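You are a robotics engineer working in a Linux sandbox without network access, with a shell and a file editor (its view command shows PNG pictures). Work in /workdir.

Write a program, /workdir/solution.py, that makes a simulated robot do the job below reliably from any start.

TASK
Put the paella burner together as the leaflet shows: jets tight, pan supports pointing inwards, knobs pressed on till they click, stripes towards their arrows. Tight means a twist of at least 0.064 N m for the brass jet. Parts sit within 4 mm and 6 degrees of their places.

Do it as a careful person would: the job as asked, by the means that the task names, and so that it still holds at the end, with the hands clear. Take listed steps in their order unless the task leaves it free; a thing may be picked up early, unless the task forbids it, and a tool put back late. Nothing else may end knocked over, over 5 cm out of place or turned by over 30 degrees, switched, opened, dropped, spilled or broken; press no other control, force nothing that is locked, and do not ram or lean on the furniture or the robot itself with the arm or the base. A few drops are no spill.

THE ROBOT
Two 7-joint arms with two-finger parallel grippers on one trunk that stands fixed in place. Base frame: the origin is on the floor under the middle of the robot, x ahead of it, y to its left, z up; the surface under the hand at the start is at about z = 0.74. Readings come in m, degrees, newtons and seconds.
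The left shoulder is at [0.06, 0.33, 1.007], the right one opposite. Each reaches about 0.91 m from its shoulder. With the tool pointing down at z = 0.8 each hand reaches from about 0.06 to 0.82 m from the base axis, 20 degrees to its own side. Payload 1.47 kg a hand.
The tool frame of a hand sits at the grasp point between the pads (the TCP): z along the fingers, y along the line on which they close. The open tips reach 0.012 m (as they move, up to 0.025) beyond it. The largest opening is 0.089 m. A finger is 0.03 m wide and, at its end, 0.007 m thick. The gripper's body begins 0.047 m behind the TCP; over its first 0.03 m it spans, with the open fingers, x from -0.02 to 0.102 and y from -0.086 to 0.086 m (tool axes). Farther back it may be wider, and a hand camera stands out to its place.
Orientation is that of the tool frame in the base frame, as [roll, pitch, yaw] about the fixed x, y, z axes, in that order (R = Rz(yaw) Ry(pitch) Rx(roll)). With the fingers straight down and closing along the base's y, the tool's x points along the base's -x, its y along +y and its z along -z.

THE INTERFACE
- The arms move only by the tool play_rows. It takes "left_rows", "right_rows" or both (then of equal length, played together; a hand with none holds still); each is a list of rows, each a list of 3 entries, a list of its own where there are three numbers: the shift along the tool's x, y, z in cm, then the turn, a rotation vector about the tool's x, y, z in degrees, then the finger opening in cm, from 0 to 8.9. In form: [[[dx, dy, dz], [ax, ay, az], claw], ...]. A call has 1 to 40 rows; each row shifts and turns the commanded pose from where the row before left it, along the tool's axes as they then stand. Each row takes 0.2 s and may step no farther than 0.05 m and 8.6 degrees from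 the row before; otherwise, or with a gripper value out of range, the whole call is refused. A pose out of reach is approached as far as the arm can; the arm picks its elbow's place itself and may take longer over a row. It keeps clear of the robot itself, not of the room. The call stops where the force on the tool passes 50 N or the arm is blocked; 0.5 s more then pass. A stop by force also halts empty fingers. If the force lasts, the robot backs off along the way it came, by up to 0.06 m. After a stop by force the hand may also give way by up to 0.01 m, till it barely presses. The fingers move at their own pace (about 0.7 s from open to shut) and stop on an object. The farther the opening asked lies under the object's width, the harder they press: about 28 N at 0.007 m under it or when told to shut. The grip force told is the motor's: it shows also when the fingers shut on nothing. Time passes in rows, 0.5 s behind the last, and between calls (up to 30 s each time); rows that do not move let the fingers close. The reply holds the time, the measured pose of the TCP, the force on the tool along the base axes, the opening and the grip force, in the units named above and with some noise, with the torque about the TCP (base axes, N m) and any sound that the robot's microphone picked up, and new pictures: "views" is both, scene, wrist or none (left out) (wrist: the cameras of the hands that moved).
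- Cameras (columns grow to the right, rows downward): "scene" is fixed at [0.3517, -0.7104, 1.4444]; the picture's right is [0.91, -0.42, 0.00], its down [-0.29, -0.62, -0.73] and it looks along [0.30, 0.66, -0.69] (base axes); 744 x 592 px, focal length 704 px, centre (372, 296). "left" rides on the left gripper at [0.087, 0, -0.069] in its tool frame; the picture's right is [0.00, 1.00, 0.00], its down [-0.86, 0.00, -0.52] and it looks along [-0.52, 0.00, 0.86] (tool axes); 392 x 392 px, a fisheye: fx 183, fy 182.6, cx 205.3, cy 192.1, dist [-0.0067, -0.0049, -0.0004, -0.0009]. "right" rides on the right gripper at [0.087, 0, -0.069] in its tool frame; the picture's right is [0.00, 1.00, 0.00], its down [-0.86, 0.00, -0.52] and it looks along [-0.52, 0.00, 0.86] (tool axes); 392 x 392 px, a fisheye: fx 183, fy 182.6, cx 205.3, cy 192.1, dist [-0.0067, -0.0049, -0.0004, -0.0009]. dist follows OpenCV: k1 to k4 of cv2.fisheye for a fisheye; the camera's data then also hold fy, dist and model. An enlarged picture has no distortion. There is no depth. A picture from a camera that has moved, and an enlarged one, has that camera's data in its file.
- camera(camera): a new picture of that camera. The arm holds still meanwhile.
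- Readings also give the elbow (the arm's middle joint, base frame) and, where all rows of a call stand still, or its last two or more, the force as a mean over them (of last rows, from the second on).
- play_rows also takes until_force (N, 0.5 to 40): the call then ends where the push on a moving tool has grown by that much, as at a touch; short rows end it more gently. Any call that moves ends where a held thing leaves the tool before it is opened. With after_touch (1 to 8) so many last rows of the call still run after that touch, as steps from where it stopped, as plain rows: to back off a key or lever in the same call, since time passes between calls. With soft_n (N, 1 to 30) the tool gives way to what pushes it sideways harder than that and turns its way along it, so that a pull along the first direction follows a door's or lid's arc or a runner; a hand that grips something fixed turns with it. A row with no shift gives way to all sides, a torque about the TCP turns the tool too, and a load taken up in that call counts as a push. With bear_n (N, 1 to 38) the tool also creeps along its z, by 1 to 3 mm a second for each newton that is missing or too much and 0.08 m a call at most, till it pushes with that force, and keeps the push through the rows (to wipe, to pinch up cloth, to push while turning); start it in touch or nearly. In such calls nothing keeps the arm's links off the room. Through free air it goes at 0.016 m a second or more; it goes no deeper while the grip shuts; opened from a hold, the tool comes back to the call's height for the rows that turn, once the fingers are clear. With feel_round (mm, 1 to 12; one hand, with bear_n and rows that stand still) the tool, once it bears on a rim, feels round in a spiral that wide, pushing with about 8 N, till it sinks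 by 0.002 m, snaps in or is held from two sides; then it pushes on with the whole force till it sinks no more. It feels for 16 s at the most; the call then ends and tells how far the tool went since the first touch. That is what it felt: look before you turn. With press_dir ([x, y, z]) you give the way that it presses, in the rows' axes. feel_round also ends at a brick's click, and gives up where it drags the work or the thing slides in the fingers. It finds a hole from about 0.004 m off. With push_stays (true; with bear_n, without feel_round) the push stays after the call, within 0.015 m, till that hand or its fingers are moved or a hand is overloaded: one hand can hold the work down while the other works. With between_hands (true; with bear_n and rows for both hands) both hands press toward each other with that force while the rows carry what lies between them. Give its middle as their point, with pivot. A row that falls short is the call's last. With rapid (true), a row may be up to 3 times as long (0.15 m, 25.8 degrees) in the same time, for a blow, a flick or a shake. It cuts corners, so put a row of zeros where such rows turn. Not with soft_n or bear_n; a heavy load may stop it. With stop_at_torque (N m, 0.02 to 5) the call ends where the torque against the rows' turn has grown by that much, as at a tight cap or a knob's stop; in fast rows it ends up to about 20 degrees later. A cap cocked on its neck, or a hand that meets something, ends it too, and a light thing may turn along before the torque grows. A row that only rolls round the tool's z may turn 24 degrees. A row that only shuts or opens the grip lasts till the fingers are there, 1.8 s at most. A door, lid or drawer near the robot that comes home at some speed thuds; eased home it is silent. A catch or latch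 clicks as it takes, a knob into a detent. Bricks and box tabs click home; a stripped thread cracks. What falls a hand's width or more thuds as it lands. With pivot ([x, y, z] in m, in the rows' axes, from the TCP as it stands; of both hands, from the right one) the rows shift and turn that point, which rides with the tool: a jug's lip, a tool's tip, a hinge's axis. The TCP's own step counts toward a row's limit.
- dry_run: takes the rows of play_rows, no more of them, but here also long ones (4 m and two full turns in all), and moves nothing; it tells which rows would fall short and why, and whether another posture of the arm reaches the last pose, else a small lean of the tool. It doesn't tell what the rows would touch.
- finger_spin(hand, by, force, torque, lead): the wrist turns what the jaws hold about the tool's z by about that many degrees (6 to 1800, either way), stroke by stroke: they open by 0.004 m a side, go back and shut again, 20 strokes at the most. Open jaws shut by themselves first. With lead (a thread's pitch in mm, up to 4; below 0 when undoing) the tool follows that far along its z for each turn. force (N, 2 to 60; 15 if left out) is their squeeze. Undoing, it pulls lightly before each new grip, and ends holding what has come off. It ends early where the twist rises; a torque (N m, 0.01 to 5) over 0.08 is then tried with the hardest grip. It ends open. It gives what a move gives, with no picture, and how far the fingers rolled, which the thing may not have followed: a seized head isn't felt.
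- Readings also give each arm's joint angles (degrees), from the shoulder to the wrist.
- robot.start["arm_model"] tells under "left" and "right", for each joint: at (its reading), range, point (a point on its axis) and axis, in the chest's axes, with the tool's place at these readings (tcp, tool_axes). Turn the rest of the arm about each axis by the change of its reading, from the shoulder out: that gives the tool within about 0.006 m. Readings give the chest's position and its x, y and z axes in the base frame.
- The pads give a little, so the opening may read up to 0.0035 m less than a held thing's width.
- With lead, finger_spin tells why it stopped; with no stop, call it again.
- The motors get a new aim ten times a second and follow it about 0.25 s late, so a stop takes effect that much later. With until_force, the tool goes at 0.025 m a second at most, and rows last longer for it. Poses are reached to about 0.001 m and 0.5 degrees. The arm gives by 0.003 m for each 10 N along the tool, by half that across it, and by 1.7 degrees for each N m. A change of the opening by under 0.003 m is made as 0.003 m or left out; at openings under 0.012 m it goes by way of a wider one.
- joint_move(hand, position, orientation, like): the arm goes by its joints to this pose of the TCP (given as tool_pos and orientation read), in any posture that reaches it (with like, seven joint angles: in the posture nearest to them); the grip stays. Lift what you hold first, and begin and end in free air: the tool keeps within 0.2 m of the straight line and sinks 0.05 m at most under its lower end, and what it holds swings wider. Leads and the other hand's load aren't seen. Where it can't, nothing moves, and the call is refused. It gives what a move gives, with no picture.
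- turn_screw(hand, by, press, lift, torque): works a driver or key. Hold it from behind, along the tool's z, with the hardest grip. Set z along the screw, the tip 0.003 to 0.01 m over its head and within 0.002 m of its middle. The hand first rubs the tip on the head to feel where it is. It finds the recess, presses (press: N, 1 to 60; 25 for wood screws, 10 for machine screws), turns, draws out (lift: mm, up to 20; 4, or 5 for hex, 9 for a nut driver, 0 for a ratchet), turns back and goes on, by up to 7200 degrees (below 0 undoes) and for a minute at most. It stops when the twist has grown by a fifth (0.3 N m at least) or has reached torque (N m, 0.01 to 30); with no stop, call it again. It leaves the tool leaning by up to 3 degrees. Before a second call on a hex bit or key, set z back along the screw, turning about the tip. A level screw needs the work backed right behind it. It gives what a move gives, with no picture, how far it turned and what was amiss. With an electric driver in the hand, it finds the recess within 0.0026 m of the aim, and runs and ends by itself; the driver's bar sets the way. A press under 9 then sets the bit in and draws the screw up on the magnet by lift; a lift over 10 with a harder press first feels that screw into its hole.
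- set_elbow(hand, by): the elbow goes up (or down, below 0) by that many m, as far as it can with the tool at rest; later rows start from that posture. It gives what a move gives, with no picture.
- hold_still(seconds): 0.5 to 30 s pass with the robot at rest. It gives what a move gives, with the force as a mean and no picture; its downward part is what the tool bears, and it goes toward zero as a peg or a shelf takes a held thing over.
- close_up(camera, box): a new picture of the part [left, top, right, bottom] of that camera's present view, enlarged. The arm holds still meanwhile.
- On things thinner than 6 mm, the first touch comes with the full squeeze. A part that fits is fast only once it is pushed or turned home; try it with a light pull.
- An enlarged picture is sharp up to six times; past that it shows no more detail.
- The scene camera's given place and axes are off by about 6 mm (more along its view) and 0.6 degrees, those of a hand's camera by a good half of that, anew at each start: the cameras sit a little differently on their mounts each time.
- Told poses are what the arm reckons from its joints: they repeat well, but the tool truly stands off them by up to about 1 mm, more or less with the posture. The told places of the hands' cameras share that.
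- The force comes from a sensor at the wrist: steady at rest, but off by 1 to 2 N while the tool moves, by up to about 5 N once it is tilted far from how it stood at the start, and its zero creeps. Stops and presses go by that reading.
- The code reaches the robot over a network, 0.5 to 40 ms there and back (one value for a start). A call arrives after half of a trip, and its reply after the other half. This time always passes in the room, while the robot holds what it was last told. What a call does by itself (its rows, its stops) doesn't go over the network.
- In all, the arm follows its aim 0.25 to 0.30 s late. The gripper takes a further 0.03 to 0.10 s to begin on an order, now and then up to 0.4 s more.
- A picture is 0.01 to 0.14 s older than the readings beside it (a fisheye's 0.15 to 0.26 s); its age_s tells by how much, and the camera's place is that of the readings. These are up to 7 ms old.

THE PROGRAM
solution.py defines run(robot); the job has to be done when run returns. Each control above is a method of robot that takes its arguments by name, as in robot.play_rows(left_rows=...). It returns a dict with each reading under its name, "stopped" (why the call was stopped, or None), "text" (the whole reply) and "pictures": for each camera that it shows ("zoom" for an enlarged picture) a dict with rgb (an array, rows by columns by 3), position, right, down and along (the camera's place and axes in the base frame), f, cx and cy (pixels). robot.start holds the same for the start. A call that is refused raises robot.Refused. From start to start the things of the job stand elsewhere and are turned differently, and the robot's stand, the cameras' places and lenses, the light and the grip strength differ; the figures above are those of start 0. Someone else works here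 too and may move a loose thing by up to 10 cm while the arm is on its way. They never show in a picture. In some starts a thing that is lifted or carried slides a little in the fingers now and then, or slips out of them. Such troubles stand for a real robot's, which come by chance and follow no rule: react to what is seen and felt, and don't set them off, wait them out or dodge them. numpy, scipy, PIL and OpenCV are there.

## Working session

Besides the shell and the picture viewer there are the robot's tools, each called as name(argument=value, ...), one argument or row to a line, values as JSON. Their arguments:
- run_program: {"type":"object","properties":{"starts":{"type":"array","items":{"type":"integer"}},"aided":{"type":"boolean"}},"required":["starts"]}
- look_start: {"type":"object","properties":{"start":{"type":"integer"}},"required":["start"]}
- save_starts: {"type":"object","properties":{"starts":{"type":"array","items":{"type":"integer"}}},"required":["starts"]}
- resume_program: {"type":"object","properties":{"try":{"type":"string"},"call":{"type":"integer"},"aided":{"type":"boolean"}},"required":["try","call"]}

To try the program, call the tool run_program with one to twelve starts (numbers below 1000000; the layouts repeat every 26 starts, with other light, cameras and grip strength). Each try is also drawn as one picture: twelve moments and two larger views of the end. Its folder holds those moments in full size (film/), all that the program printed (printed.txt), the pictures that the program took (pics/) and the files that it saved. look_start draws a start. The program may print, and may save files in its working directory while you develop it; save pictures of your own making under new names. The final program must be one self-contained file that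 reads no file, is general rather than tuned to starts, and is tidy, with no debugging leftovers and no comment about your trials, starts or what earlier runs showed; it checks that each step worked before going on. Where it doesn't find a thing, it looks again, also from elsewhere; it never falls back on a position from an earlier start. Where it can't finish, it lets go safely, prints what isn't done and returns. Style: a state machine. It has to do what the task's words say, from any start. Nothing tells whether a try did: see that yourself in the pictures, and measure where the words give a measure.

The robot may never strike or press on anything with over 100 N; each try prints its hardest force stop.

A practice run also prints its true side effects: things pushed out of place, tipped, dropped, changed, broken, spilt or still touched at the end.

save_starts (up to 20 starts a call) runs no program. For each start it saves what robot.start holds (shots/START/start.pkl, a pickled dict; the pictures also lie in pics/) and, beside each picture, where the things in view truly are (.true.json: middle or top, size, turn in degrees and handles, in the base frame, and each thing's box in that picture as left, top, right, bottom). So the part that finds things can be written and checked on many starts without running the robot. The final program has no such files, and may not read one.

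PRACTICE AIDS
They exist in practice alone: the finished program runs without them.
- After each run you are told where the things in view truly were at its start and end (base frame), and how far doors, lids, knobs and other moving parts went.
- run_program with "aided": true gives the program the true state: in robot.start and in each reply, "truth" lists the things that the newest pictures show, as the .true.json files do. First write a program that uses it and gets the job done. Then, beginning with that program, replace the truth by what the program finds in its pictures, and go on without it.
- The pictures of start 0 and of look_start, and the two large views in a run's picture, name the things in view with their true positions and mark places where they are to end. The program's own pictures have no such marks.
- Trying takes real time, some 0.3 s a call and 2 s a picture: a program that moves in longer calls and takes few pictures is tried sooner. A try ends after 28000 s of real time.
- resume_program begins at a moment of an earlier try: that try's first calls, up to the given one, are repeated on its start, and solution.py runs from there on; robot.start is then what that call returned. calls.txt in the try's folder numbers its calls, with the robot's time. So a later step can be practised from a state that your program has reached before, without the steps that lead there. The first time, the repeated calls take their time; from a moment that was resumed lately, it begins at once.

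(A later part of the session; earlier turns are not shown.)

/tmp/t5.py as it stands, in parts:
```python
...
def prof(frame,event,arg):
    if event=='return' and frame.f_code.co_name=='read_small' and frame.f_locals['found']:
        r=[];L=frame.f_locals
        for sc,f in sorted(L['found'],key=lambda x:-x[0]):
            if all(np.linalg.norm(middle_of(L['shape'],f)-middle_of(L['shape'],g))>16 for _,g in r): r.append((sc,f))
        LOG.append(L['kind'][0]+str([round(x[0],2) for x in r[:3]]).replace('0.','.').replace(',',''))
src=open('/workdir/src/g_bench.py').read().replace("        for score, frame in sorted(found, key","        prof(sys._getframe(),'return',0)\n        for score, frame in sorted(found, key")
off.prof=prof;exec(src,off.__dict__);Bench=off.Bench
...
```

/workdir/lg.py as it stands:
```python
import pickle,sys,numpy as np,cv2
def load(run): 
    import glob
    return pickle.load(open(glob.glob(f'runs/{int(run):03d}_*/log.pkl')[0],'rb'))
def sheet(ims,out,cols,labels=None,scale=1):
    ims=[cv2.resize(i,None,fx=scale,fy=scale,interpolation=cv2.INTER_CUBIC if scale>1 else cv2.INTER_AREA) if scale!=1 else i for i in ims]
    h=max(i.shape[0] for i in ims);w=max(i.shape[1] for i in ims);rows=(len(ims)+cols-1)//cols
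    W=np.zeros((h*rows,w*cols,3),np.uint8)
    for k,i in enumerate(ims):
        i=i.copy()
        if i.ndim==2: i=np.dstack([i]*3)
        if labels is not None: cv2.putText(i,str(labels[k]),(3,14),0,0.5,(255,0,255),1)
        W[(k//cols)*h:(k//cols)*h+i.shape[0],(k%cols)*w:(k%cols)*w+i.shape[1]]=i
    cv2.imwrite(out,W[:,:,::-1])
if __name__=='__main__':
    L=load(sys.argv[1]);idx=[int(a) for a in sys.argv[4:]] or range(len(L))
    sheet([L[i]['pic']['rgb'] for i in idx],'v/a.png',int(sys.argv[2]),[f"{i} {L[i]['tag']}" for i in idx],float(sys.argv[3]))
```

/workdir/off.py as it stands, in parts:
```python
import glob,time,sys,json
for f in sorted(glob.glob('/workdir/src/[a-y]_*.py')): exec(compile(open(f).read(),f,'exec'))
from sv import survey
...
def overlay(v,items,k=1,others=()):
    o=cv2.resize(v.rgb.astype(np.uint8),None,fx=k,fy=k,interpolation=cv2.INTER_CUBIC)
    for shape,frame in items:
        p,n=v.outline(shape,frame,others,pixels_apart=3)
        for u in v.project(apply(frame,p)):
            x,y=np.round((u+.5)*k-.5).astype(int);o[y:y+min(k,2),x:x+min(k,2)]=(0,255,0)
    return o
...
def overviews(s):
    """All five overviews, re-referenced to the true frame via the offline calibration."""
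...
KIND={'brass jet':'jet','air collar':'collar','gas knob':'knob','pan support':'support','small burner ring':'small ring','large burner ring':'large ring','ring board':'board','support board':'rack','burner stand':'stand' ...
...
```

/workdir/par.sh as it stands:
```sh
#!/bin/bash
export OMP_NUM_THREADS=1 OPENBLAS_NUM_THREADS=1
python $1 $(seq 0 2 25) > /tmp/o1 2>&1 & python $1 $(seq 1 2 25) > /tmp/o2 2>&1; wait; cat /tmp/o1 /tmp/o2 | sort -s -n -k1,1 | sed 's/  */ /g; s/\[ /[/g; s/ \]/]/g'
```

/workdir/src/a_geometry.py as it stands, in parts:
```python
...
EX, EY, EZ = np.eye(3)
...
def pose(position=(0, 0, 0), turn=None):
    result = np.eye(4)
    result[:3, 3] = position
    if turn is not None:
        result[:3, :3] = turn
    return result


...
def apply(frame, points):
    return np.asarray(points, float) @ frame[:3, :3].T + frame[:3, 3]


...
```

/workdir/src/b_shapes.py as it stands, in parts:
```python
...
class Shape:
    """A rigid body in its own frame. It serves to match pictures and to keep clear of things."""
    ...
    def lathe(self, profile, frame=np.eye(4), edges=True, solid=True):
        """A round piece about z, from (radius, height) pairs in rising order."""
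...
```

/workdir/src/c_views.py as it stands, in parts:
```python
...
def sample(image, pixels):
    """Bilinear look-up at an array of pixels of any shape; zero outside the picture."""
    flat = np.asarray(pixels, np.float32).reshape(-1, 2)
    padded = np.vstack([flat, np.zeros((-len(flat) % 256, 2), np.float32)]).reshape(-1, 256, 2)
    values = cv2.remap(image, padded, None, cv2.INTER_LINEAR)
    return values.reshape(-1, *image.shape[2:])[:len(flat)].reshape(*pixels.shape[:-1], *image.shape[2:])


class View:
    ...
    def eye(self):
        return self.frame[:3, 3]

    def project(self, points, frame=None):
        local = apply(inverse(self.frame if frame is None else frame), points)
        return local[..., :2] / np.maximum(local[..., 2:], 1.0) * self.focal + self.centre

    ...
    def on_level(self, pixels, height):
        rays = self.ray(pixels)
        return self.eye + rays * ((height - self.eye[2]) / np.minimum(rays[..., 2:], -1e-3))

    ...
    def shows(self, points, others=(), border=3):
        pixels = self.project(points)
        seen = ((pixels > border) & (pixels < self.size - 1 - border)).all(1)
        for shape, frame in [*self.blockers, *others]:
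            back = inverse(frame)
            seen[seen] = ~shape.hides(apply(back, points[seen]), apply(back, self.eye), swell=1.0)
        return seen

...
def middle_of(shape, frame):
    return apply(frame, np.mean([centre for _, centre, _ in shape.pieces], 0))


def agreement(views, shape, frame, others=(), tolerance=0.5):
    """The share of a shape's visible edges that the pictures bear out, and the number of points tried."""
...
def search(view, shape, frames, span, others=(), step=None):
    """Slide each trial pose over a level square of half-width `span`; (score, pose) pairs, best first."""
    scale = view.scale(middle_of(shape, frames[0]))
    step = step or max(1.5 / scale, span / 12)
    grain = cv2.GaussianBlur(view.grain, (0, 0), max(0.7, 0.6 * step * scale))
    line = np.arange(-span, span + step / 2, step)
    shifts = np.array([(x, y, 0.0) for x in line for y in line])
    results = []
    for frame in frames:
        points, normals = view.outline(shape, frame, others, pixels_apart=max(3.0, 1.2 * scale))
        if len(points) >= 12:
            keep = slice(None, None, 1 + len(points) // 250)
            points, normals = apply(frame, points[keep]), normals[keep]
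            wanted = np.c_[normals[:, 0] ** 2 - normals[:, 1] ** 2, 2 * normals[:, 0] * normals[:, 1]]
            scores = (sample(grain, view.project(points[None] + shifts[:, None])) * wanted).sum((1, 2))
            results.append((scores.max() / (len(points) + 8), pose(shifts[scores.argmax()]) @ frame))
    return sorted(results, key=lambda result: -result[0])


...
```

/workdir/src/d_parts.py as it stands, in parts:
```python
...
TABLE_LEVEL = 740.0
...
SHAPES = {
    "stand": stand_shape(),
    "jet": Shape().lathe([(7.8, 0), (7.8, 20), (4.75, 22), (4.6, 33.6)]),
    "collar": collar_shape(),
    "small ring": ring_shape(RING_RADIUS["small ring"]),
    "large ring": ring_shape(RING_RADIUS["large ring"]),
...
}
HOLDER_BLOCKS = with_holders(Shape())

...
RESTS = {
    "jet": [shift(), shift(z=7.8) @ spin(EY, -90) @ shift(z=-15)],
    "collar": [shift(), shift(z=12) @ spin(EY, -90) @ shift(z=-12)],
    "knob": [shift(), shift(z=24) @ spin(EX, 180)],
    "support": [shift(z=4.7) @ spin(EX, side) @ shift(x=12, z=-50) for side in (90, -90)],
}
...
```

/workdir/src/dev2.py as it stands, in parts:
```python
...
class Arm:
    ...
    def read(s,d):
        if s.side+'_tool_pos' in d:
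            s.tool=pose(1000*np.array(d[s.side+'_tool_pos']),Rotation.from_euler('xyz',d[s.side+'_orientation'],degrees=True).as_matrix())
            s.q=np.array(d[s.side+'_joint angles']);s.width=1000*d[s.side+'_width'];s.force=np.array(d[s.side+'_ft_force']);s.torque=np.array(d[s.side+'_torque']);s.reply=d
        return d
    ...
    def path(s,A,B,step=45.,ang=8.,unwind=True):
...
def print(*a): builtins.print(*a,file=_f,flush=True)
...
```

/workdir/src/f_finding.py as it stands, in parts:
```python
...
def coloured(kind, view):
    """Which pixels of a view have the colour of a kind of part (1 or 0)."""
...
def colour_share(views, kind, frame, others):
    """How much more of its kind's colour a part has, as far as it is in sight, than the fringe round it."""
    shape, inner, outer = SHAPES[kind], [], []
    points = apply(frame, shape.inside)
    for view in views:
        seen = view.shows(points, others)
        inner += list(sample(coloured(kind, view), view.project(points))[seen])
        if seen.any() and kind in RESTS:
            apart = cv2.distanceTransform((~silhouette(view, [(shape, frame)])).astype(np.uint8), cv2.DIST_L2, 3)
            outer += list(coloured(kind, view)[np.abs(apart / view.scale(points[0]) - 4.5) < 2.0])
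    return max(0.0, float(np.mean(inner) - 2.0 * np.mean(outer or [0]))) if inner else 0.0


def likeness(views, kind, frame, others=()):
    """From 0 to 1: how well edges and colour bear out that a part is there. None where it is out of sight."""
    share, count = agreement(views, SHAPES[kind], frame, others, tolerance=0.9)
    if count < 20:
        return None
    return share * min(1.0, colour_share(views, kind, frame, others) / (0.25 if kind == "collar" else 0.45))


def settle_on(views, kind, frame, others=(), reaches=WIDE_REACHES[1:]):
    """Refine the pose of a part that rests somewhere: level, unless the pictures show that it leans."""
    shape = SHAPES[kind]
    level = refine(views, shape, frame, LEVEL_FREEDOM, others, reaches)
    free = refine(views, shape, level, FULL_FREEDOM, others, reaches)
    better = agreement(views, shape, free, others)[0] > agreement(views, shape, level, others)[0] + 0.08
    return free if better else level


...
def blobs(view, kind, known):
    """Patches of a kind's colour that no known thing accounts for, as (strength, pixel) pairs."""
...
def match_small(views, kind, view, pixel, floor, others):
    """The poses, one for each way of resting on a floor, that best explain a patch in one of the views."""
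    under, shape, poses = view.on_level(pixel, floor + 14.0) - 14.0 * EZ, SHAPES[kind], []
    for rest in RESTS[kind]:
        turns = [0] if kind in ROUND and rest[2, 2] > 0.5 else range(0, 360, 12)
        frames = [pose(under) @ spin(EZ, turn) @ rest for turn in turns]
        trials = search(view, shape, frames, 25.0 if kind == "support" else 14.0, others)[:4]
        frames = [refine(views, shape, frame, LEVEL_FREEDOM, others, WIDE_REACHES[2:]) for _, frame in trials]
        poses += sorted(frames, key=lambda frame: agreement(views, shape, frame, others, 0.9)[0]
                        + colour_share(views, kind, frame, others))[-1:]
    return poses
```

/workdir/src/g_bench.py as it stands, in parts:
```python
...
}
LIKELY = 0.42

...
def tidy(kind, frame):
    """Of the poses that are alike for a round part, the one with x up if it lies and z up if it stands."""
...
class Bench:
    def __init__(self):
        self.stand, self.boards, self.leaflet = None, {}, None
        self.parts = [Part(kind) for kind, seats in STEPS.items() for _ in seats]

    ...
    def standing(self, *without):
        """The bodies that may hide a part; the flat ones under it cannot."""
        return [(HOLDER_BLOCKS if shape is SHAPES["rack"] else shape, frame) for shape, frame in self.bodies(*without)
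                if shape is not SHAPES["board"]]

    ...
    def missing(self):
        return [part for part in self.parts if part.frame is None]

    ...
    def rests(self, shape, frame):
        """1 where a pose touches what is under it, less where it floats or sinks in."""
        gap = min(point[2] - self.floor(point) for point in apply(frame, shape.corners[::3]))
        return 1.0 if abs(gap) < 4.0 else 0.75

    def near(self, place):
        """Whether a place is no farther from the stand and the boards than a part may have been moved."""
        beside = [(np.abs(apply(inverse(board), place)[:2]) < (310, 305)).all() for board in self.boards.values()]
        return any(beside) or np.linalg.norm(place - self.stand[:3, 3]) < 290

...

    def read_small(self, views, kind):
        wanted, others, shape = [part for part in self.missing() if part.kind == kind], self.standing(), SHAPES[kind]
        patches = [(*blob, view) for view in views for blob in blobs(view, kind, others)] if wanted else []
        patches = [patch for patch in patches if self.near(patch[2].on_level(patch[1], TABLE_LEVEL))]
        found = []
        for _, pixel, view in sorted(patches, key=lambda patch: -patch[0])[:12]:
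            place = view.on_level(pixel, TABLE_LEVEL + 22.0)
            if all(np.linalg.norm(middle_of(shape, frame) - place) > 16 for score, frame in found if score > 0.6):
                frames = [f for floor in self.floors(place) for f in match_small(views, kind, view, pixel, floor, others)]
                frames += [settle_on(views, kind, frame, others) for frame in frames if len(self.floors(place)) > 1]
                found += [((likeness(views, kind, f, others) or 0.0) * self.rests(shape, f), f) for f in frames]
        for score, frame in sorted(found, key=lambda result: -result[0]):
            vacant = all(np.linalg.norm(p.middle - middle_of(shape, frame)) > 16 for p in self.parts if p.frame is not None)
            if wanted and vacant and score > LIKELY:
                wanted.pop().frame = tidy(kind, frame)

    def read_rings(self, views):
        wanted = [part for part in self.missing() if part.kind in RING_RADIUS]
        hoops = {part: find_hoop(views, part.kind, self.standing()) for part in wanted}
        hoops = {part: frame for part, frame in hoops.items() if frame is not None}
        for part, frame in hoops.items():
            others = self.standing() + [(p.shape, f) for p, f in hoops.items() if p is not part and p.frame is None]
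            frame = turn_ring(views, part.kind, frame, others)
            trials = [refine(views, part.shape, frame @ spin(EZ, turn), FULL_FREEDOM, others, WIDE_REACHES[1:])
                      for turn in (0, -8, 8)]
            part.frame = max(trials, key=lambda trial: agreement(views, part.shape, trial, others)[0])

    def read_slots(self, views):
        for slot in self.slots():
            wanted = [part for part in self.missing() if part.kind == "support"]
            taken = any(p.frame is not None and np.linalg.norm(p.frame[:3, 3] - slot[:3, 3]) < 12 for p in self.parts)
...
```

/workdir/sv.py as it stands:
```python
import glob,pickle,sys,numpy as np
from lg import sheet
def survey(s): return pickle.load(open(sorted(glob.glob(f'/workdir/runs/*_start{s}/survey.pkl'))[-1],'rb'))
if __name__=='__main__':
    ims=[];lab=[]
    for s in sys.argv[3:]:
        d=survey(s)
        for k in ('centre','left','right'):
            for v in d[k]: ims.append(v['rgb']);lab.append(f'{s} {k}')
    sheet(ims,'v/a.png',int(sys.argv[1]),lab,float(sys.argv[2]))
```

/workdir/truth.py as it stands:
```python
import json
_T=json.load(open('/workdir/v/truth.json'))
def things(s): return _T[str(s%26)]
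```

```bash
cd /workdir; cat > /tmp/t6.py <<'E'
import sys; sys.path.insert(0,'/workdir')
from off import *
ims=[];lab=[]
def add(s,v,c,kind,items):
    u=v.project(c);o=overlay(v,items,2)
    cut=lambda im:cv2.getRectSubPix(im,(180,180),tuple((u*2).tolist()))
    m=cv2.resize((coloured(kind,v)*255).astype(np.uint8),None,fx=2,fy=2)
    ims.extend([cut(o),cut(m)]);lab.extend([s,''])
for s,kind in [(s,'collar') for s in (0,9,17,12)]+[(1,'jet')]:
    V=overviews(s)[1:];_,_,P=pickle.load(open(f'/workdir/v/bench{s}.pkl','rb'))
    items=[(SHAPES[k],f) for k,f in P if k==kind and f is not None]
    C=[np.array(t['centre'])*1000 for t in true_things(s) if KIND.get(t['name'])==kind]+([middle_of(*i) for i in items] if s==1 else [])
    for c in C:
        v=min(V,key=lambda v:np.linalg.norm(v.eye[:2]-c[:2]));add(s,v,c,kind,items)
        if kind=='collar': print(s,sample(v.rgb,v.project(c+[[10.3,0,12],[0,10.3,12],[25,10,-12]])).round().tolist())
sheet(ims,'v/a.png',8,lab,1)
E
python /tmp/t6.py
```

```text
0 [[174.0, 155.0, 129.0], [252.0, 247.0, 235.0], [238.0, 193.0, 133.0]]
0 [[255.0, 255.0, 255.0], [255.0, 255.0, 255.0], [242.0, 221.0, 170.0]]
9 [[179.0, 190.0, 188.0], [203.0, 224.0, 233.0], [160.0, 149.0, 114.0]]
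9 [[145.0, 160.0, 165.0], [87.0, 88.0, 81.0], [124.0, 118.0, 90.0]]
17 [[247.0, 248.0, 248.0], [110.0, 91.0, 69.0], [193.0, 170.0, 127.0]]
17 [[255.0, 255.0, 252.0], [254.0, 254.0, 252.0], [195.0, 174.0, 133.0]]
12 [[224.0, 223.0, 225.0], [219.0, 216.0, 215.0], [129.0, 100.0, 64.0]]
12 [[228.0, 225.0, 226.0], [97.0, 78.0, 61.0], [199.0, 172.0, 128.0]]
```

View /workdir/v/a.png

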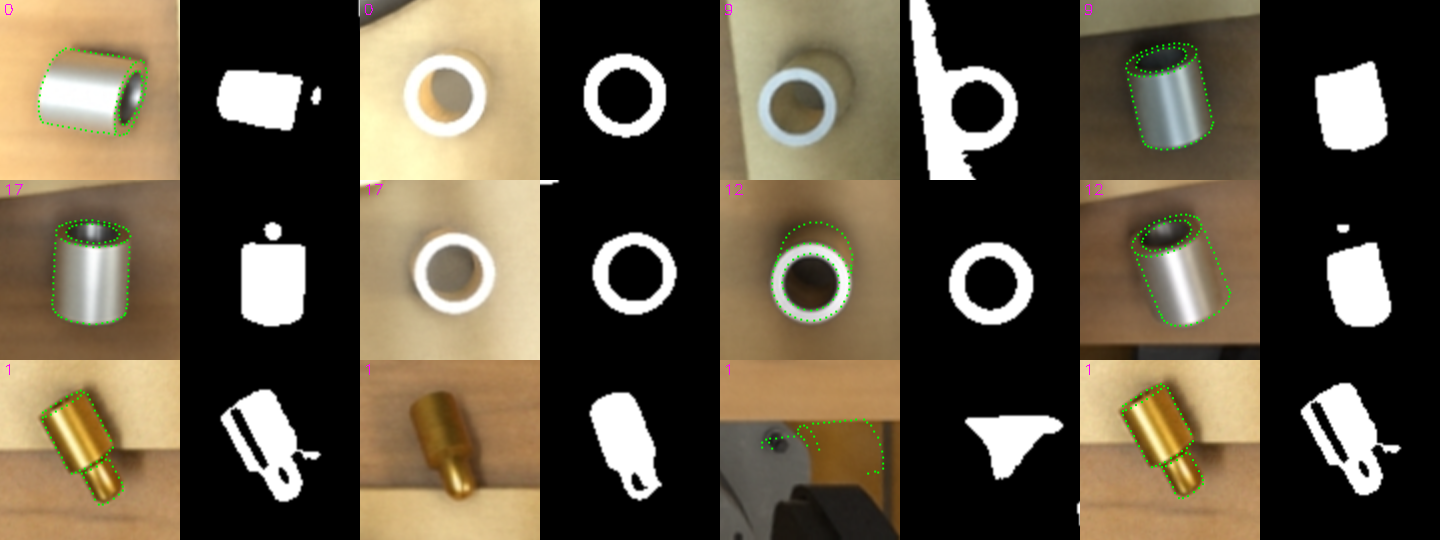

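```bash
cd /workdir; python - <<'E'
s=open('/workdir/src/g_bench.py').read()
s=s.replace("LIKELY = 0.42","PLAUSIBLE, LIKELY = 0.22, 0.4")
s=s.replace("if wanted and vacant and score > LIKELY:","if wanted and vacant and score > PLAUSIBLE:")
s=s.replace('''                found += [((likeness(views, kind, f, others) or 0.0) * self.rests(shape, f), f) for f in frames]
''','''                for frame in frames:
                    whole = max(v.shows(apply(frame, shape.corners), border=12).mean() for v in views)
                    found.append(((likeness(views, kind, frame, others) or 0.0) * self.rests(shape, frame) * whole ** 2, frame))
''')
s=s.replace("key=lambda patch: -patch[0])[:12]","key=lambda patch: -patch[0])[:20]")
open('/workdir/src/g_bench.py','w').write(s)
s=open('/workdir/src/f_finding.py').read()
s=s.replace("np.mean(inner) - 2.0 * np.mean(outer or [0])","np.mean(inner) - np.mean(outer or [0])")
open('/workdir/src/f_finding.py','w').write(s)
E
./par.sh /tmp/t5.py | sed 's/k\[[^]]*\]//; s/L-[-0-9,]*//'
```

```text
0 35s  c[np.float64(.7) np.float64(.37) np.float64(.3)] j[np.float64(.71) np.float64(.65) np.float64(.41)]  | collar [224. 59. 0.] t90/0
1 28s  c[np.float64(.92) np.float64(.91) np.float64(.06)] j[np.float64(.9) np.float64(.36) np.float64(.31)]  | jet [-56. -51. -10.] t90/90
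2 25s  c[np.float64(.87) np.float64(.73)] j[np.float64(.65) np.float64(.6) np.float64(.31)] 
3 35s  c[np.float64(.83) np.float64(.81) np.float64(.3)] j[np.float64(.65) np.float64(.61) np.float64(.33)] 
4 24s  c[np.float64(.66) np.float64(.59)] j[np.float64(.67) np.float64(.55) np.float64(.24)]  | collar [0. 0. -0.] t90/0
5 24s  c[np.float64(.89) np.float64(.83) np.float64(.08)] j[np.float64(.68) np.float64(.67) np.float64(.42)] 
6 26s  c[np.float64(.87) np.float64(.85) np.float64(.36)] j[np.float64(.56) np.float64(.52) np.float64(.4)] noleaf
7 22s  c[np.float64(.89) np.float64(.88) np.float64(.14)] j[np.float64(.76) np.float64(.62) np.float64(.28)] 
8 26s  c[np.float64(.75) np.float64(.65) np.float64(.12)] j[np.float64(.56) np.float64(.51) np.float64(.37)] 
9 31s  c[np.float64(.71) np.float64(.4) np.float64(.29)] j[np.float64(.72) np.float64(.62) np.float64(.3)]  | collar [-6. 4. 0.] t90/0
10 21s  c[np.float64(.67) np.float64(.58)] j[np.float64(.76) np.float64(.66) np.float64(.33)] 
11 23s  c[np.float64(.85) np.float64(.73)] j[np.float64(.61) np.float64(.49) np.float64(.29)] 
12 19s  c[np.float64(.65) np.float64(.46)] j[np.float64(.69) np.float64(.61) np.float64(.34)]  | collar [1. -3. 1.] t90/90
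13 23s  c[np.float64(.84) np.float64(.66) np.float64(.14)] j[np.float64(.73) np.float64(.64) np.float64(.16)] 
14 22s  c[np.float64(.85) np.float64(.65) np.float64(.29)] j[np.float64(.67) np.float64(.63) np.float64(.32)]  | large ring [-0. 1. 3.] t2/4
15 27s  c[np.float64(.91) np.float64(.59) np.float64(.4)] j[np.float64(.67) np.float64(.59) np.float64(.42)] 
16 22s  c[np.float64(.8) np.float64(.62) np.float64(.14)] j[np.float64(.68) np.float64(.57) np.float64(.29)]  | collar [-2. -3. 1.] t90/90
17 39s  c[np.float64(.84) np.float64(.71) np.float64(.3)] j[np.float64(.69) np.float64(.65) np.float64(.32)] 
18 23s  c[np.float64(.91) np.float64(.87) np.float64(.06)] j[np.float64(.64) np.float64(.6) np.float64(.42)] 
19 20s  c[np.float64(.91) np.float64(.6) np.float64(.22)] j[np.float64(.71) np.float64(.6) np.float64(.13)] 
20 23s  c[np.float64(.92) np.float64(.68) np.float64(.21)] j[np.float64(.62) np.float64(.5) np.float64(.45)] 
21 31s  c[np.float64(.79) np.float64(.74) np.float64(.53)] j[np.float64(.56) np.float64(.51) np.float64(.45)] noleaf | jet [2. 2. -10.] t90/90 | support [-1. 3. -0.] t1/1 | knob [-3. 1. 0.] t0/0
22 32s  c[np.float64(.85) np.float64(.59) np.float64(.24)] j[np.float64(.73) np.float64(.69) np.float64(.4)] 
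23 24s  c[np.float64(.9) np.float64(.89)] j[np.float64(.64) np.float64(.55) np.float64(.37)] 
24 39s  c[np.float64(.82) np.float64(.79) np.float64(.26)] j[np.float64(.57) np.float64(.5) np.float64(.31)] 
25 22s  c[np.float64(.59) np.float64(.55)] j[np.float64(.6) np.float64(.54) np.float64(.39)] 
```

```bash
cd /workdir; python - <<'E'
s=open('/workdir/src/d_parts.py').read()
s=s.replace('''HOLDER_BLOCKS = ''','''COLLAR_TOP = Shape().lathe([(12, 0), (12, 24)], edges=False).lathe([(12, 24)]).lathe([(8.7, 24)])
HOLDER_BLOCKS = ''')
open('/workdir/src/d_parts.py','w').write(s)
s=open('/workdir/src/f_finding.py').read()
s=s.replace('''def likeness(''','''def face(kind, frame):
    """The shape to match. The wall of an upright collar mirrors the floor, so only its top shows well."""
    return COLLAR_TOP if kind == "collar" and frame[2, 2] > 0.9 else SHAPES[kind]


def likeness(''')
s=s.replace("share, count = agreement(views, SHAPES[kind], frame, others, tolerance=0.9)","share, count = agreement(views, face(kind, frame), frame, others, tolerance=0.9)")
s=s.replace('''    shape = SHAPES[kind]
    level = refine''','''    shape = face(kind, frame)
    level = refine''')
s=s.replace('''    under, shape, poses = view.on_level(pixel, floor + 14.0) - 14.0 * EZ, SHAPES[kind], []
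    for rest in RESTS[kind]:
''','''    under, poses = view.on_level(pixel, floor + 14.0) - 14.0 * EZ, []
    for rest in RESTS[kind]:
        shape = face(kind, rest)
''')
s=s.replace('''        poses += sorted(frames, key=lambda frame: agreement(views, shape, frame, others, 0.9)[0]
                        + colour_share(views, kind, frame, others))[-1:]
''','''        poses += sorted(frames, key=lambda frame: merit(views, kind, frame, others))[-1:]
''')
s=s.replace('''def settle_on(''','''def merit(views, kind, frame, others):
    """A measure to choose between poses of a part that is there."""
    return agreement(views, face(kind, frame), frame, others, 0.9)[0] + colour_share(views, kind, frame, others) * (kind != "collar")


def settle_on(''')
open('/workdir/src/f_finding.py','w').write(s)
s=open('/workdir/src/g_bench.py').read()
s=s.replace("for _, pixel, view in sorted(patches","for strength, pixel, view in sorted(patches")
s=s.replace('''            if all(np.linalg.norm(middle_of(shape, frame) - place) > 16 for score, frame in found if score > 0.6):
''','''            sure = [middle_of(shape, frame) for score, frame in found if score > 0.7]
            if len({tuple(middle // 1000) for middle in sure}) < 99 and all(np.linalg.norm(m - place) > 16 for m in sure):
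''')
open('/workdir/src/g_bench.py','w').write(s)
E
python - <<'E'
s=open('/workdir/src/g_bench.py').read()
a=s.index('    def read_small(');b=s.index('    def read_rings(')
s=s[:a]+'''    def read_small(self, views, kind):
        wanted, others = [part for part in self.missing() if part.kind == kind], self.standing()
        patches = [(*blob, view) for view in views for blob in blobs(view, kind, others)] if wanted else []
        found = []
        for strength, pixel, view in sorted(patches, key=lambda patch: -patch[0]):
            place = view.on_level(pixel, TABLE_LEVEL + 22.0)
            done = [*self.mistaken, *(middle_of(SHAPES[kind], frame) for _, frame in found)]
            if len(found) < 10 and self.near(place) and all(np.linalg.norm((m - place)[:2]) > 15 for m in done):
                score, frame = self.explain(views, kind, view, pixel, others)
                found.append((score + 0.4 * strength, frame))
                if sum(score > 0.7 for score, _ in found) >= len(wanted):
                    break
        for score, frame in sorted(found, key=lambda result: -result[0]):
            taken = [part.middle for part in self.parts if part.frame is not None]
            vacant = all(np.linalg.norm(middle - middle_of(SHAPES[kind], frame)) > 15 for middle in taken)
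            if wanted and vacant and score > PLAUSIBLE:
                wanted.pop().frame = frame

    def explain(self, views, kind, view, pixel, others):
        """The likeliest pose of a small part that shows at a pixel of one of the views: (likeness, pose)."""
        shape, floors = SHAPES[kind], self.floors(view.on_level(pixel, TABLE_LEVEL + 18.0))
        frames = [frame for floor in floors for frame in match_small(views, kind, view, pixel, floor, others)]
        frames += [settle_on(views, kind, frame, others) for frame in frames if len(floors) > 1]
        if not frames:
            return 0.0, pose(view.on_level(pixel, TABLE_LEVEL))
        frame = max(frames, key=lambda frame: merit(views, kind, frame, others) * self.rests(shape, frame))
        whole = max(view.shows(apply(frame, shape.corners), border=12).mean() for view in views)
        return (likeness(views, kind, frame, others) or 0.0) * whole ** 2, tidy(kind, frame)

'''+s[b:]
s=s.replace("PLAUSIBLE, LIKELY = 0.22, 0.4","PLAUSIBLE, LIKELY = 0.3, 0.4")
s=s.replace('''        self.parts = [Part''','''        self.mistaken = []      # places where a closer look showed no part
        self.parts = [Part''').replace("else 0.75","else 0.85")
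open('/workdir/src/g_bench.py','w').write(s)
s=open('/tmp/t5.py').read()
s=s.replace("round(x[0],2)","round(float(x[0]),2)").replace("L['shape']","SHAPES[L['kind']]")
open('/tmp/t5.py','w').write(s)
E
./par.sh /tmp/t5.py | sed 's/k\[[^]]*\]//; s/L-[-0-9,]*//'
```

```text
0 18s  c[.9 .61 .49] j[.89 .87 .61]  | collar [224. 59. 0.] t90/0
1 19s  c[1.12 1.08] j[1.1 .53 .49]  | jet [1. -0. 5.] t0/75
2 13s  c[1.02 .98] j[.86 .78 .5] 
3 22s  c[1.11 1.07 .47] j[.83 .8 .19] 
4 14s  c[.87 .7] j[.86 .7 .43] 
5 14s  c[1.09 .9] j[.89 .78] 
6 16s  c[1.08 1.07 .5] j[.75 .72 .51] noleaf
7 15s  c[1.09 1.08 .26] j[.98 .82 .47] 
8 17s  c[1.01 .91 .32] j[.77 .69 .57] 
9 19s  c[.95 .69 .47] j[.93 .82] 
10 14s  c[.98 .9] j[.96 .84 .47] 
11 17s  c[.95 .95] j[.79 .63 .32] 
12 13s  c[.9 .68] j[.84 .82 .51]  | collar [1. -3. 1.] t90/90
13 13s  c[.94 .89 .23] j[.9 .81 .18] 
14 12s  c[1.07 .8 .49] j[.89 .84 .46]  | large ring [-0. 1. 3.] t2/4
15 14s  c[1.1 .83 .41] j[.86 .81] 
16 15s  c[.96 .84] j[.85 .8 .46]  | collar [-2. -3. 1.] t90/90
17 22s  c[.94 .46 .43] j[.87 .86 .46]  | collar [-48. -506. 0.] t90/0
18 15s  c[1.07 1.05 .18] j[.86 .75 .51] 
19 12s  c[1.1 .83 .41] j[.9 .77 .26] 
20 19s  c[1.09 .9 .34] j[.78 .67 .64] 
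21 20s  c[1.05 .83 .62] j[.81 .77 .66] noleaf | jet [2. 2. -10.] t90/90 | support [-1. 3. -0.] t1/1 | knob [-3. 1. 0.] t0/0
22 17s  c[1.0 .75 .44] j[.93 .85 .49] 
23 19s  c[1.09 1.08] j[.78 .53 .52]  | jet [0. -12. 9.] t0/90
24 26s  c[1.05 1.0 .45] j[.73 .67 .48] 
25 18s  c[.89 .8] j[.71 .65 .59] 
```

```bash
cd /workdir && ls && wc -l src/*.py && cat src/a_geometry.py src/b_shapes.py
```

```text
dims.py
lg.py
mont.py
off.py
old
par.sh
pics
runs
shots
show.sh
solution.py
src
start0
sv.py
truth.py
v
   87 src/a_geometry.py
  130 src/b_shapes.py
  228 src/c_views.py
  125 src/d_parts.py
   75 src/dev.py
  110 src/dev2.py
  161 src/e_arm.py
  175 src/f_finding.py
  174 src/g_bench.py
   26 src/z_rec.py
 1291 total
import contextlib
import functools

import cv2
import numpy as np
from scipy import ndimage
from scipy.spatial import ConvexHull, cKDTree
from scipy.spatial.transform import Rotation

# ----------------------------------------------------------------------------------------------
# Geometry. Lengths are in millimetres, angles in degrees, poses are 4 x 4 matrices.
# ----------------------------------------------------------------------------------------------

EX, EY, EZ = np.eye(3)


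def unit(v):
    v = np.asarray(v, float)
    return v / np.maximum(np.linalg.norm(v, axis=-1, keepdims=True), 1e-12)


def wrap(angle):
    return (angle + 180.0) % 360.0 - 180.0


def heading(v):
    return float(np.degrees(np.arctan2(v[1], v[0])))


def toward(angle):
    return np.array([np.cos(np.radians(angle)), np.sin(np.radians(angle)), 0.0])


def angle_between(a, b):
    return float(np.degrees(np.arccos(np.clip(unit(a) @ unit(b), -1.0, 1.0))))


def rotation(vector):
    return cv2.Rodrigues(np.radians(np.asarray(vector, float)))[0]


def rotation_vector(matrix):
    return Rotation.from_matrix(matrix).as_rotvec(degrees=True)


def pose(position=(0, 0, 0), turn=None):
    result = np.eye(4)
    result[:3, 3] = position
    if turn is not None:
        result[:3, :3] = turn
    return result


def shift(x=0.0, y=0.0, z=0.0):
    return pose((x, y, z))


def spin(axis, angle):
    return pose(turn=rotation(axis * angle))


def inverse(frame):
    return pose(-frame[:3, :3].T @ frame[:3, 3], frame[:3, :3].T)


def apply(frame, points):
    return np.asarray(points, float) @ frame[:3, :3].T + frame[:3, 3]


def swing(a, b):
    """The shortest rotation that takes direction a to direction b."""
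    return rotation(unit(np.cross(a, b)) * angle_between(a, b))


def pointing_down(position, head, lean=0.0):
    """A tool pose with the camera towards `head`; a positive lean raises the camera's side."""
    return pose(position) @ spin(EZ, head) @ spin(EY, -lean) @ spin(EX, 180.0)


def split_turn(turn):
    """A tool orientation as a horizontal lean vector and the heading before that lean."""
    lean = swing(-EZ, turn[:, 2])
    return rotation_vector(lean), heading(lean.T @ turn[:, 0])


def join_turn(lean, head):
    return rotation(lean) @ pointing_down((0, 0, 0), head)[:3, :3]


# ----------------------------------------------------------------------------------------------
# Shapes: unions of convex pieces, with the edges that they show to a camera.
# ----------------------------------------------------------------------------------------------

class Shape:
    """A rigid body in its own frame. It serves to match pictures and to keep clear of things."""

    def __init__(self):
        self.pieces = []        # (planes, centre, radius) of each convex piece
        self.hulls = []         # the corners of each convex piece
        self.lines = []         # straight edges as pairs of points
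        self.lathes = []        # (frame, profile) of round pieces
        self.hoops = []         # (radius, tube radius, height) of bent tubes

    def hull(self, corners):
        planes = np.unique(ConvexHull(corners).equations.round(5), axis=0)
        centre = (corners.min(0) + corners.max(0)) / 2
        self.pieces.append((planes, centre, np.linalg.norm(corners - centre, axis=1).max()))
        self.hulls.append(corners)
        return self

    def corners(self):
        return np.vstack(self.hulls)

    def inside(self):
        """Points spread through the body."""
        return np.vstack([hull.mean(0) + k * (hull - hull.mean(0)) for hull in self.hulls for k in (0.5, 0.85)])

    def mark(self, corners, frame=np.eye(4)):
        """A flat, closed outline that has no body."""
        corners = apply(frame, corners)
        self.lines += list(zip(corners, np.roll(corners, -1, 0)))
        return self

    def prism(self, outline, low, high, frame=np.eye(4), edges=True):
        below, above = (apply(frame, [(x, y, z) for x, y in outline]) for z in (low, high))
        self.hull(np.vstack([below, above]))
        if edges:
            self.mark(below).mark(above).lines.extend(zip(below, above))
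        return self

    def box(self, x, y, z, frame=np.eye(4), edges=True):
        return self.prism([(x[0], y[0]), (x[1], y[0]), (x[1], y[1]), (x[0], y[1])], *z, frame, edges)

    def lathe(self, profile, frame=np.eye(4), edges=True, solid=True):
        """A round piece about z, from (radius, height) pairs in rising order."""
        profile = np.array(profile, float)
        around = np.radians(np.arange(0, 360, 360 / (16 if profile[:, 0].max() < 30 else 48)))
        for pair in zip(profile, profile[1:]) if solid else ():
            if pair[1][1] > pair[0][1]:
                self.hull(apply(frame, [(r * np.cos(a), r * np.sin(a), z) for r, z in pair for a in around]))
        if edges:
            self.lathes.append((frame, profile))
        return self

    def hoop(self, radius, tube, height):
        section = [(tube * np.cos(a), tube * np.sin(a)) for a in np.radians(np.arange(0, 360, 45))]
        for a in range(0, 360, 15):
            self.hull(np.array([toward(b) * (radius + r) + EZ * (height + z)
                                  for b in (a, a + 15) for r, z in section]))
        self.hoops.append((radius, tube, height))
        return self

    def edges(self, eye, spacing):
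        """Points and tangents along all edges and outlines as seen from `eye`, hidden or not."""
        lines, points, tangents = list(self.lines), [], []

        def circle(radius):
            count = max(12, int(2 * np.pi * radius / spacing))
            a = np.arange(count) * 2 * np.pi / count
            return np.c_[np.cos(a), np.sin(a), 0 * a], np.c_[-np.sin(a), np.cos(a), 0 * a]

        for frame, profile in self.lathes:
            seen_from = apply(inverse(frame), eye)
            for r, z in profile:
                out, along = circle(r)
                points.append(apply(frame, out * r + EZ * z))
                tangents.append(along @ frame[:3, :3].T)
            for (r0, z0), (r1, z1) in zip(profile, profile[1:]):
                if z1 - z0 > spacing:
                    cosine = (r0 + (r1 - r0) * (seen_from[2] - z0) / (z1 - z0)) / max(np.hypot(*seen_from[:2]), 1e-6)
                    for side in (-1, 1) if abs(cosine) < 1 else ():
                        out = toward(heading(seen_from) + side * np.degrees(np.arccos(cosine)))
                        lines.append(apply(frame, [out * r0 + EZ * z0, out * r1 + EZ * z1]))
        for radius, tube, height in self.hoops:
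            out, along = circle(radius)
            middle = out * radius + EZ * height
            across = unit(np.cross(along, eye - middle))
            points += [middle + tube * across, middle - tube * across]
            tangents += [along, along]
        for a, b in lines:
            length = np.linalg.norm(b - a)
            count = max(1, int(length / spacing))
            steps = (np.arange(count) + 0.5) / count
            inset = min(0.8 / max(length, 1e-6), 0.3)
            points.append(a + np.outer(inset + steps * (1 - 2 * inset), b - a))
            tangents.append(np.tile(unit(b - a), (count, 1)))
        return np.vstack(points), np.vstack(tangents)

    def hides(self, points, eye, swell=-0.25):
        """Which points this shape hides from `eye`, if it were thicker by `swell`."""
        hidden = np.zeros(len(points), bool)
        rays = eye - points
        lengths = (rays ** 2).sum(1)
        for planes, centre, radius in self.pieces:
            closest = np.clip(((centre - points) * rays).sum(1) / lengths, 0, 1)
            miss = np.linalg.norm(points + closest[:, None] * rays - centre, axis=1)
            near = np.flatnonzero((miss < radius + 2 * max(swell, 0)) & ~hidden)
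            if near.size:
                outside = points[near] @ planes[:, :3].T + planes[:, 3] - swell
                slope = rays[near] @ planes[:, :3].T
                crossing = -outside / np.where(np.abs(slope) < 1e-9, 1e-9, slope)
                enter = np.where(slope <= -1e-9, crossing, 0).max(1).clip(0)
                leave = np.where(slope > -1e-9, crossing, 1).min(1).clip(None, 1)
                hidden[near] = enter < leave
        return hidden

    def gap(self, points, limit=30.0):
        """About how near the points come to this shape (below 0 inside it), up to `limit`."""
        low, high = points.min(0), points.max(0)
        for planes, centre, radius in self.pieces:
            if np.linalg.norm(centre - np.clip(centre, low, high)) < radius + max(limit, 0):
                near = points[((points - centre) ** 2).sum(1) < (radius + max(limit, 0)) ** 2]
                if len(near):
                    limit = min(limit, (near @ planes[:, :3].T + planes[:, 3]).max(1).min())
        return limit
```

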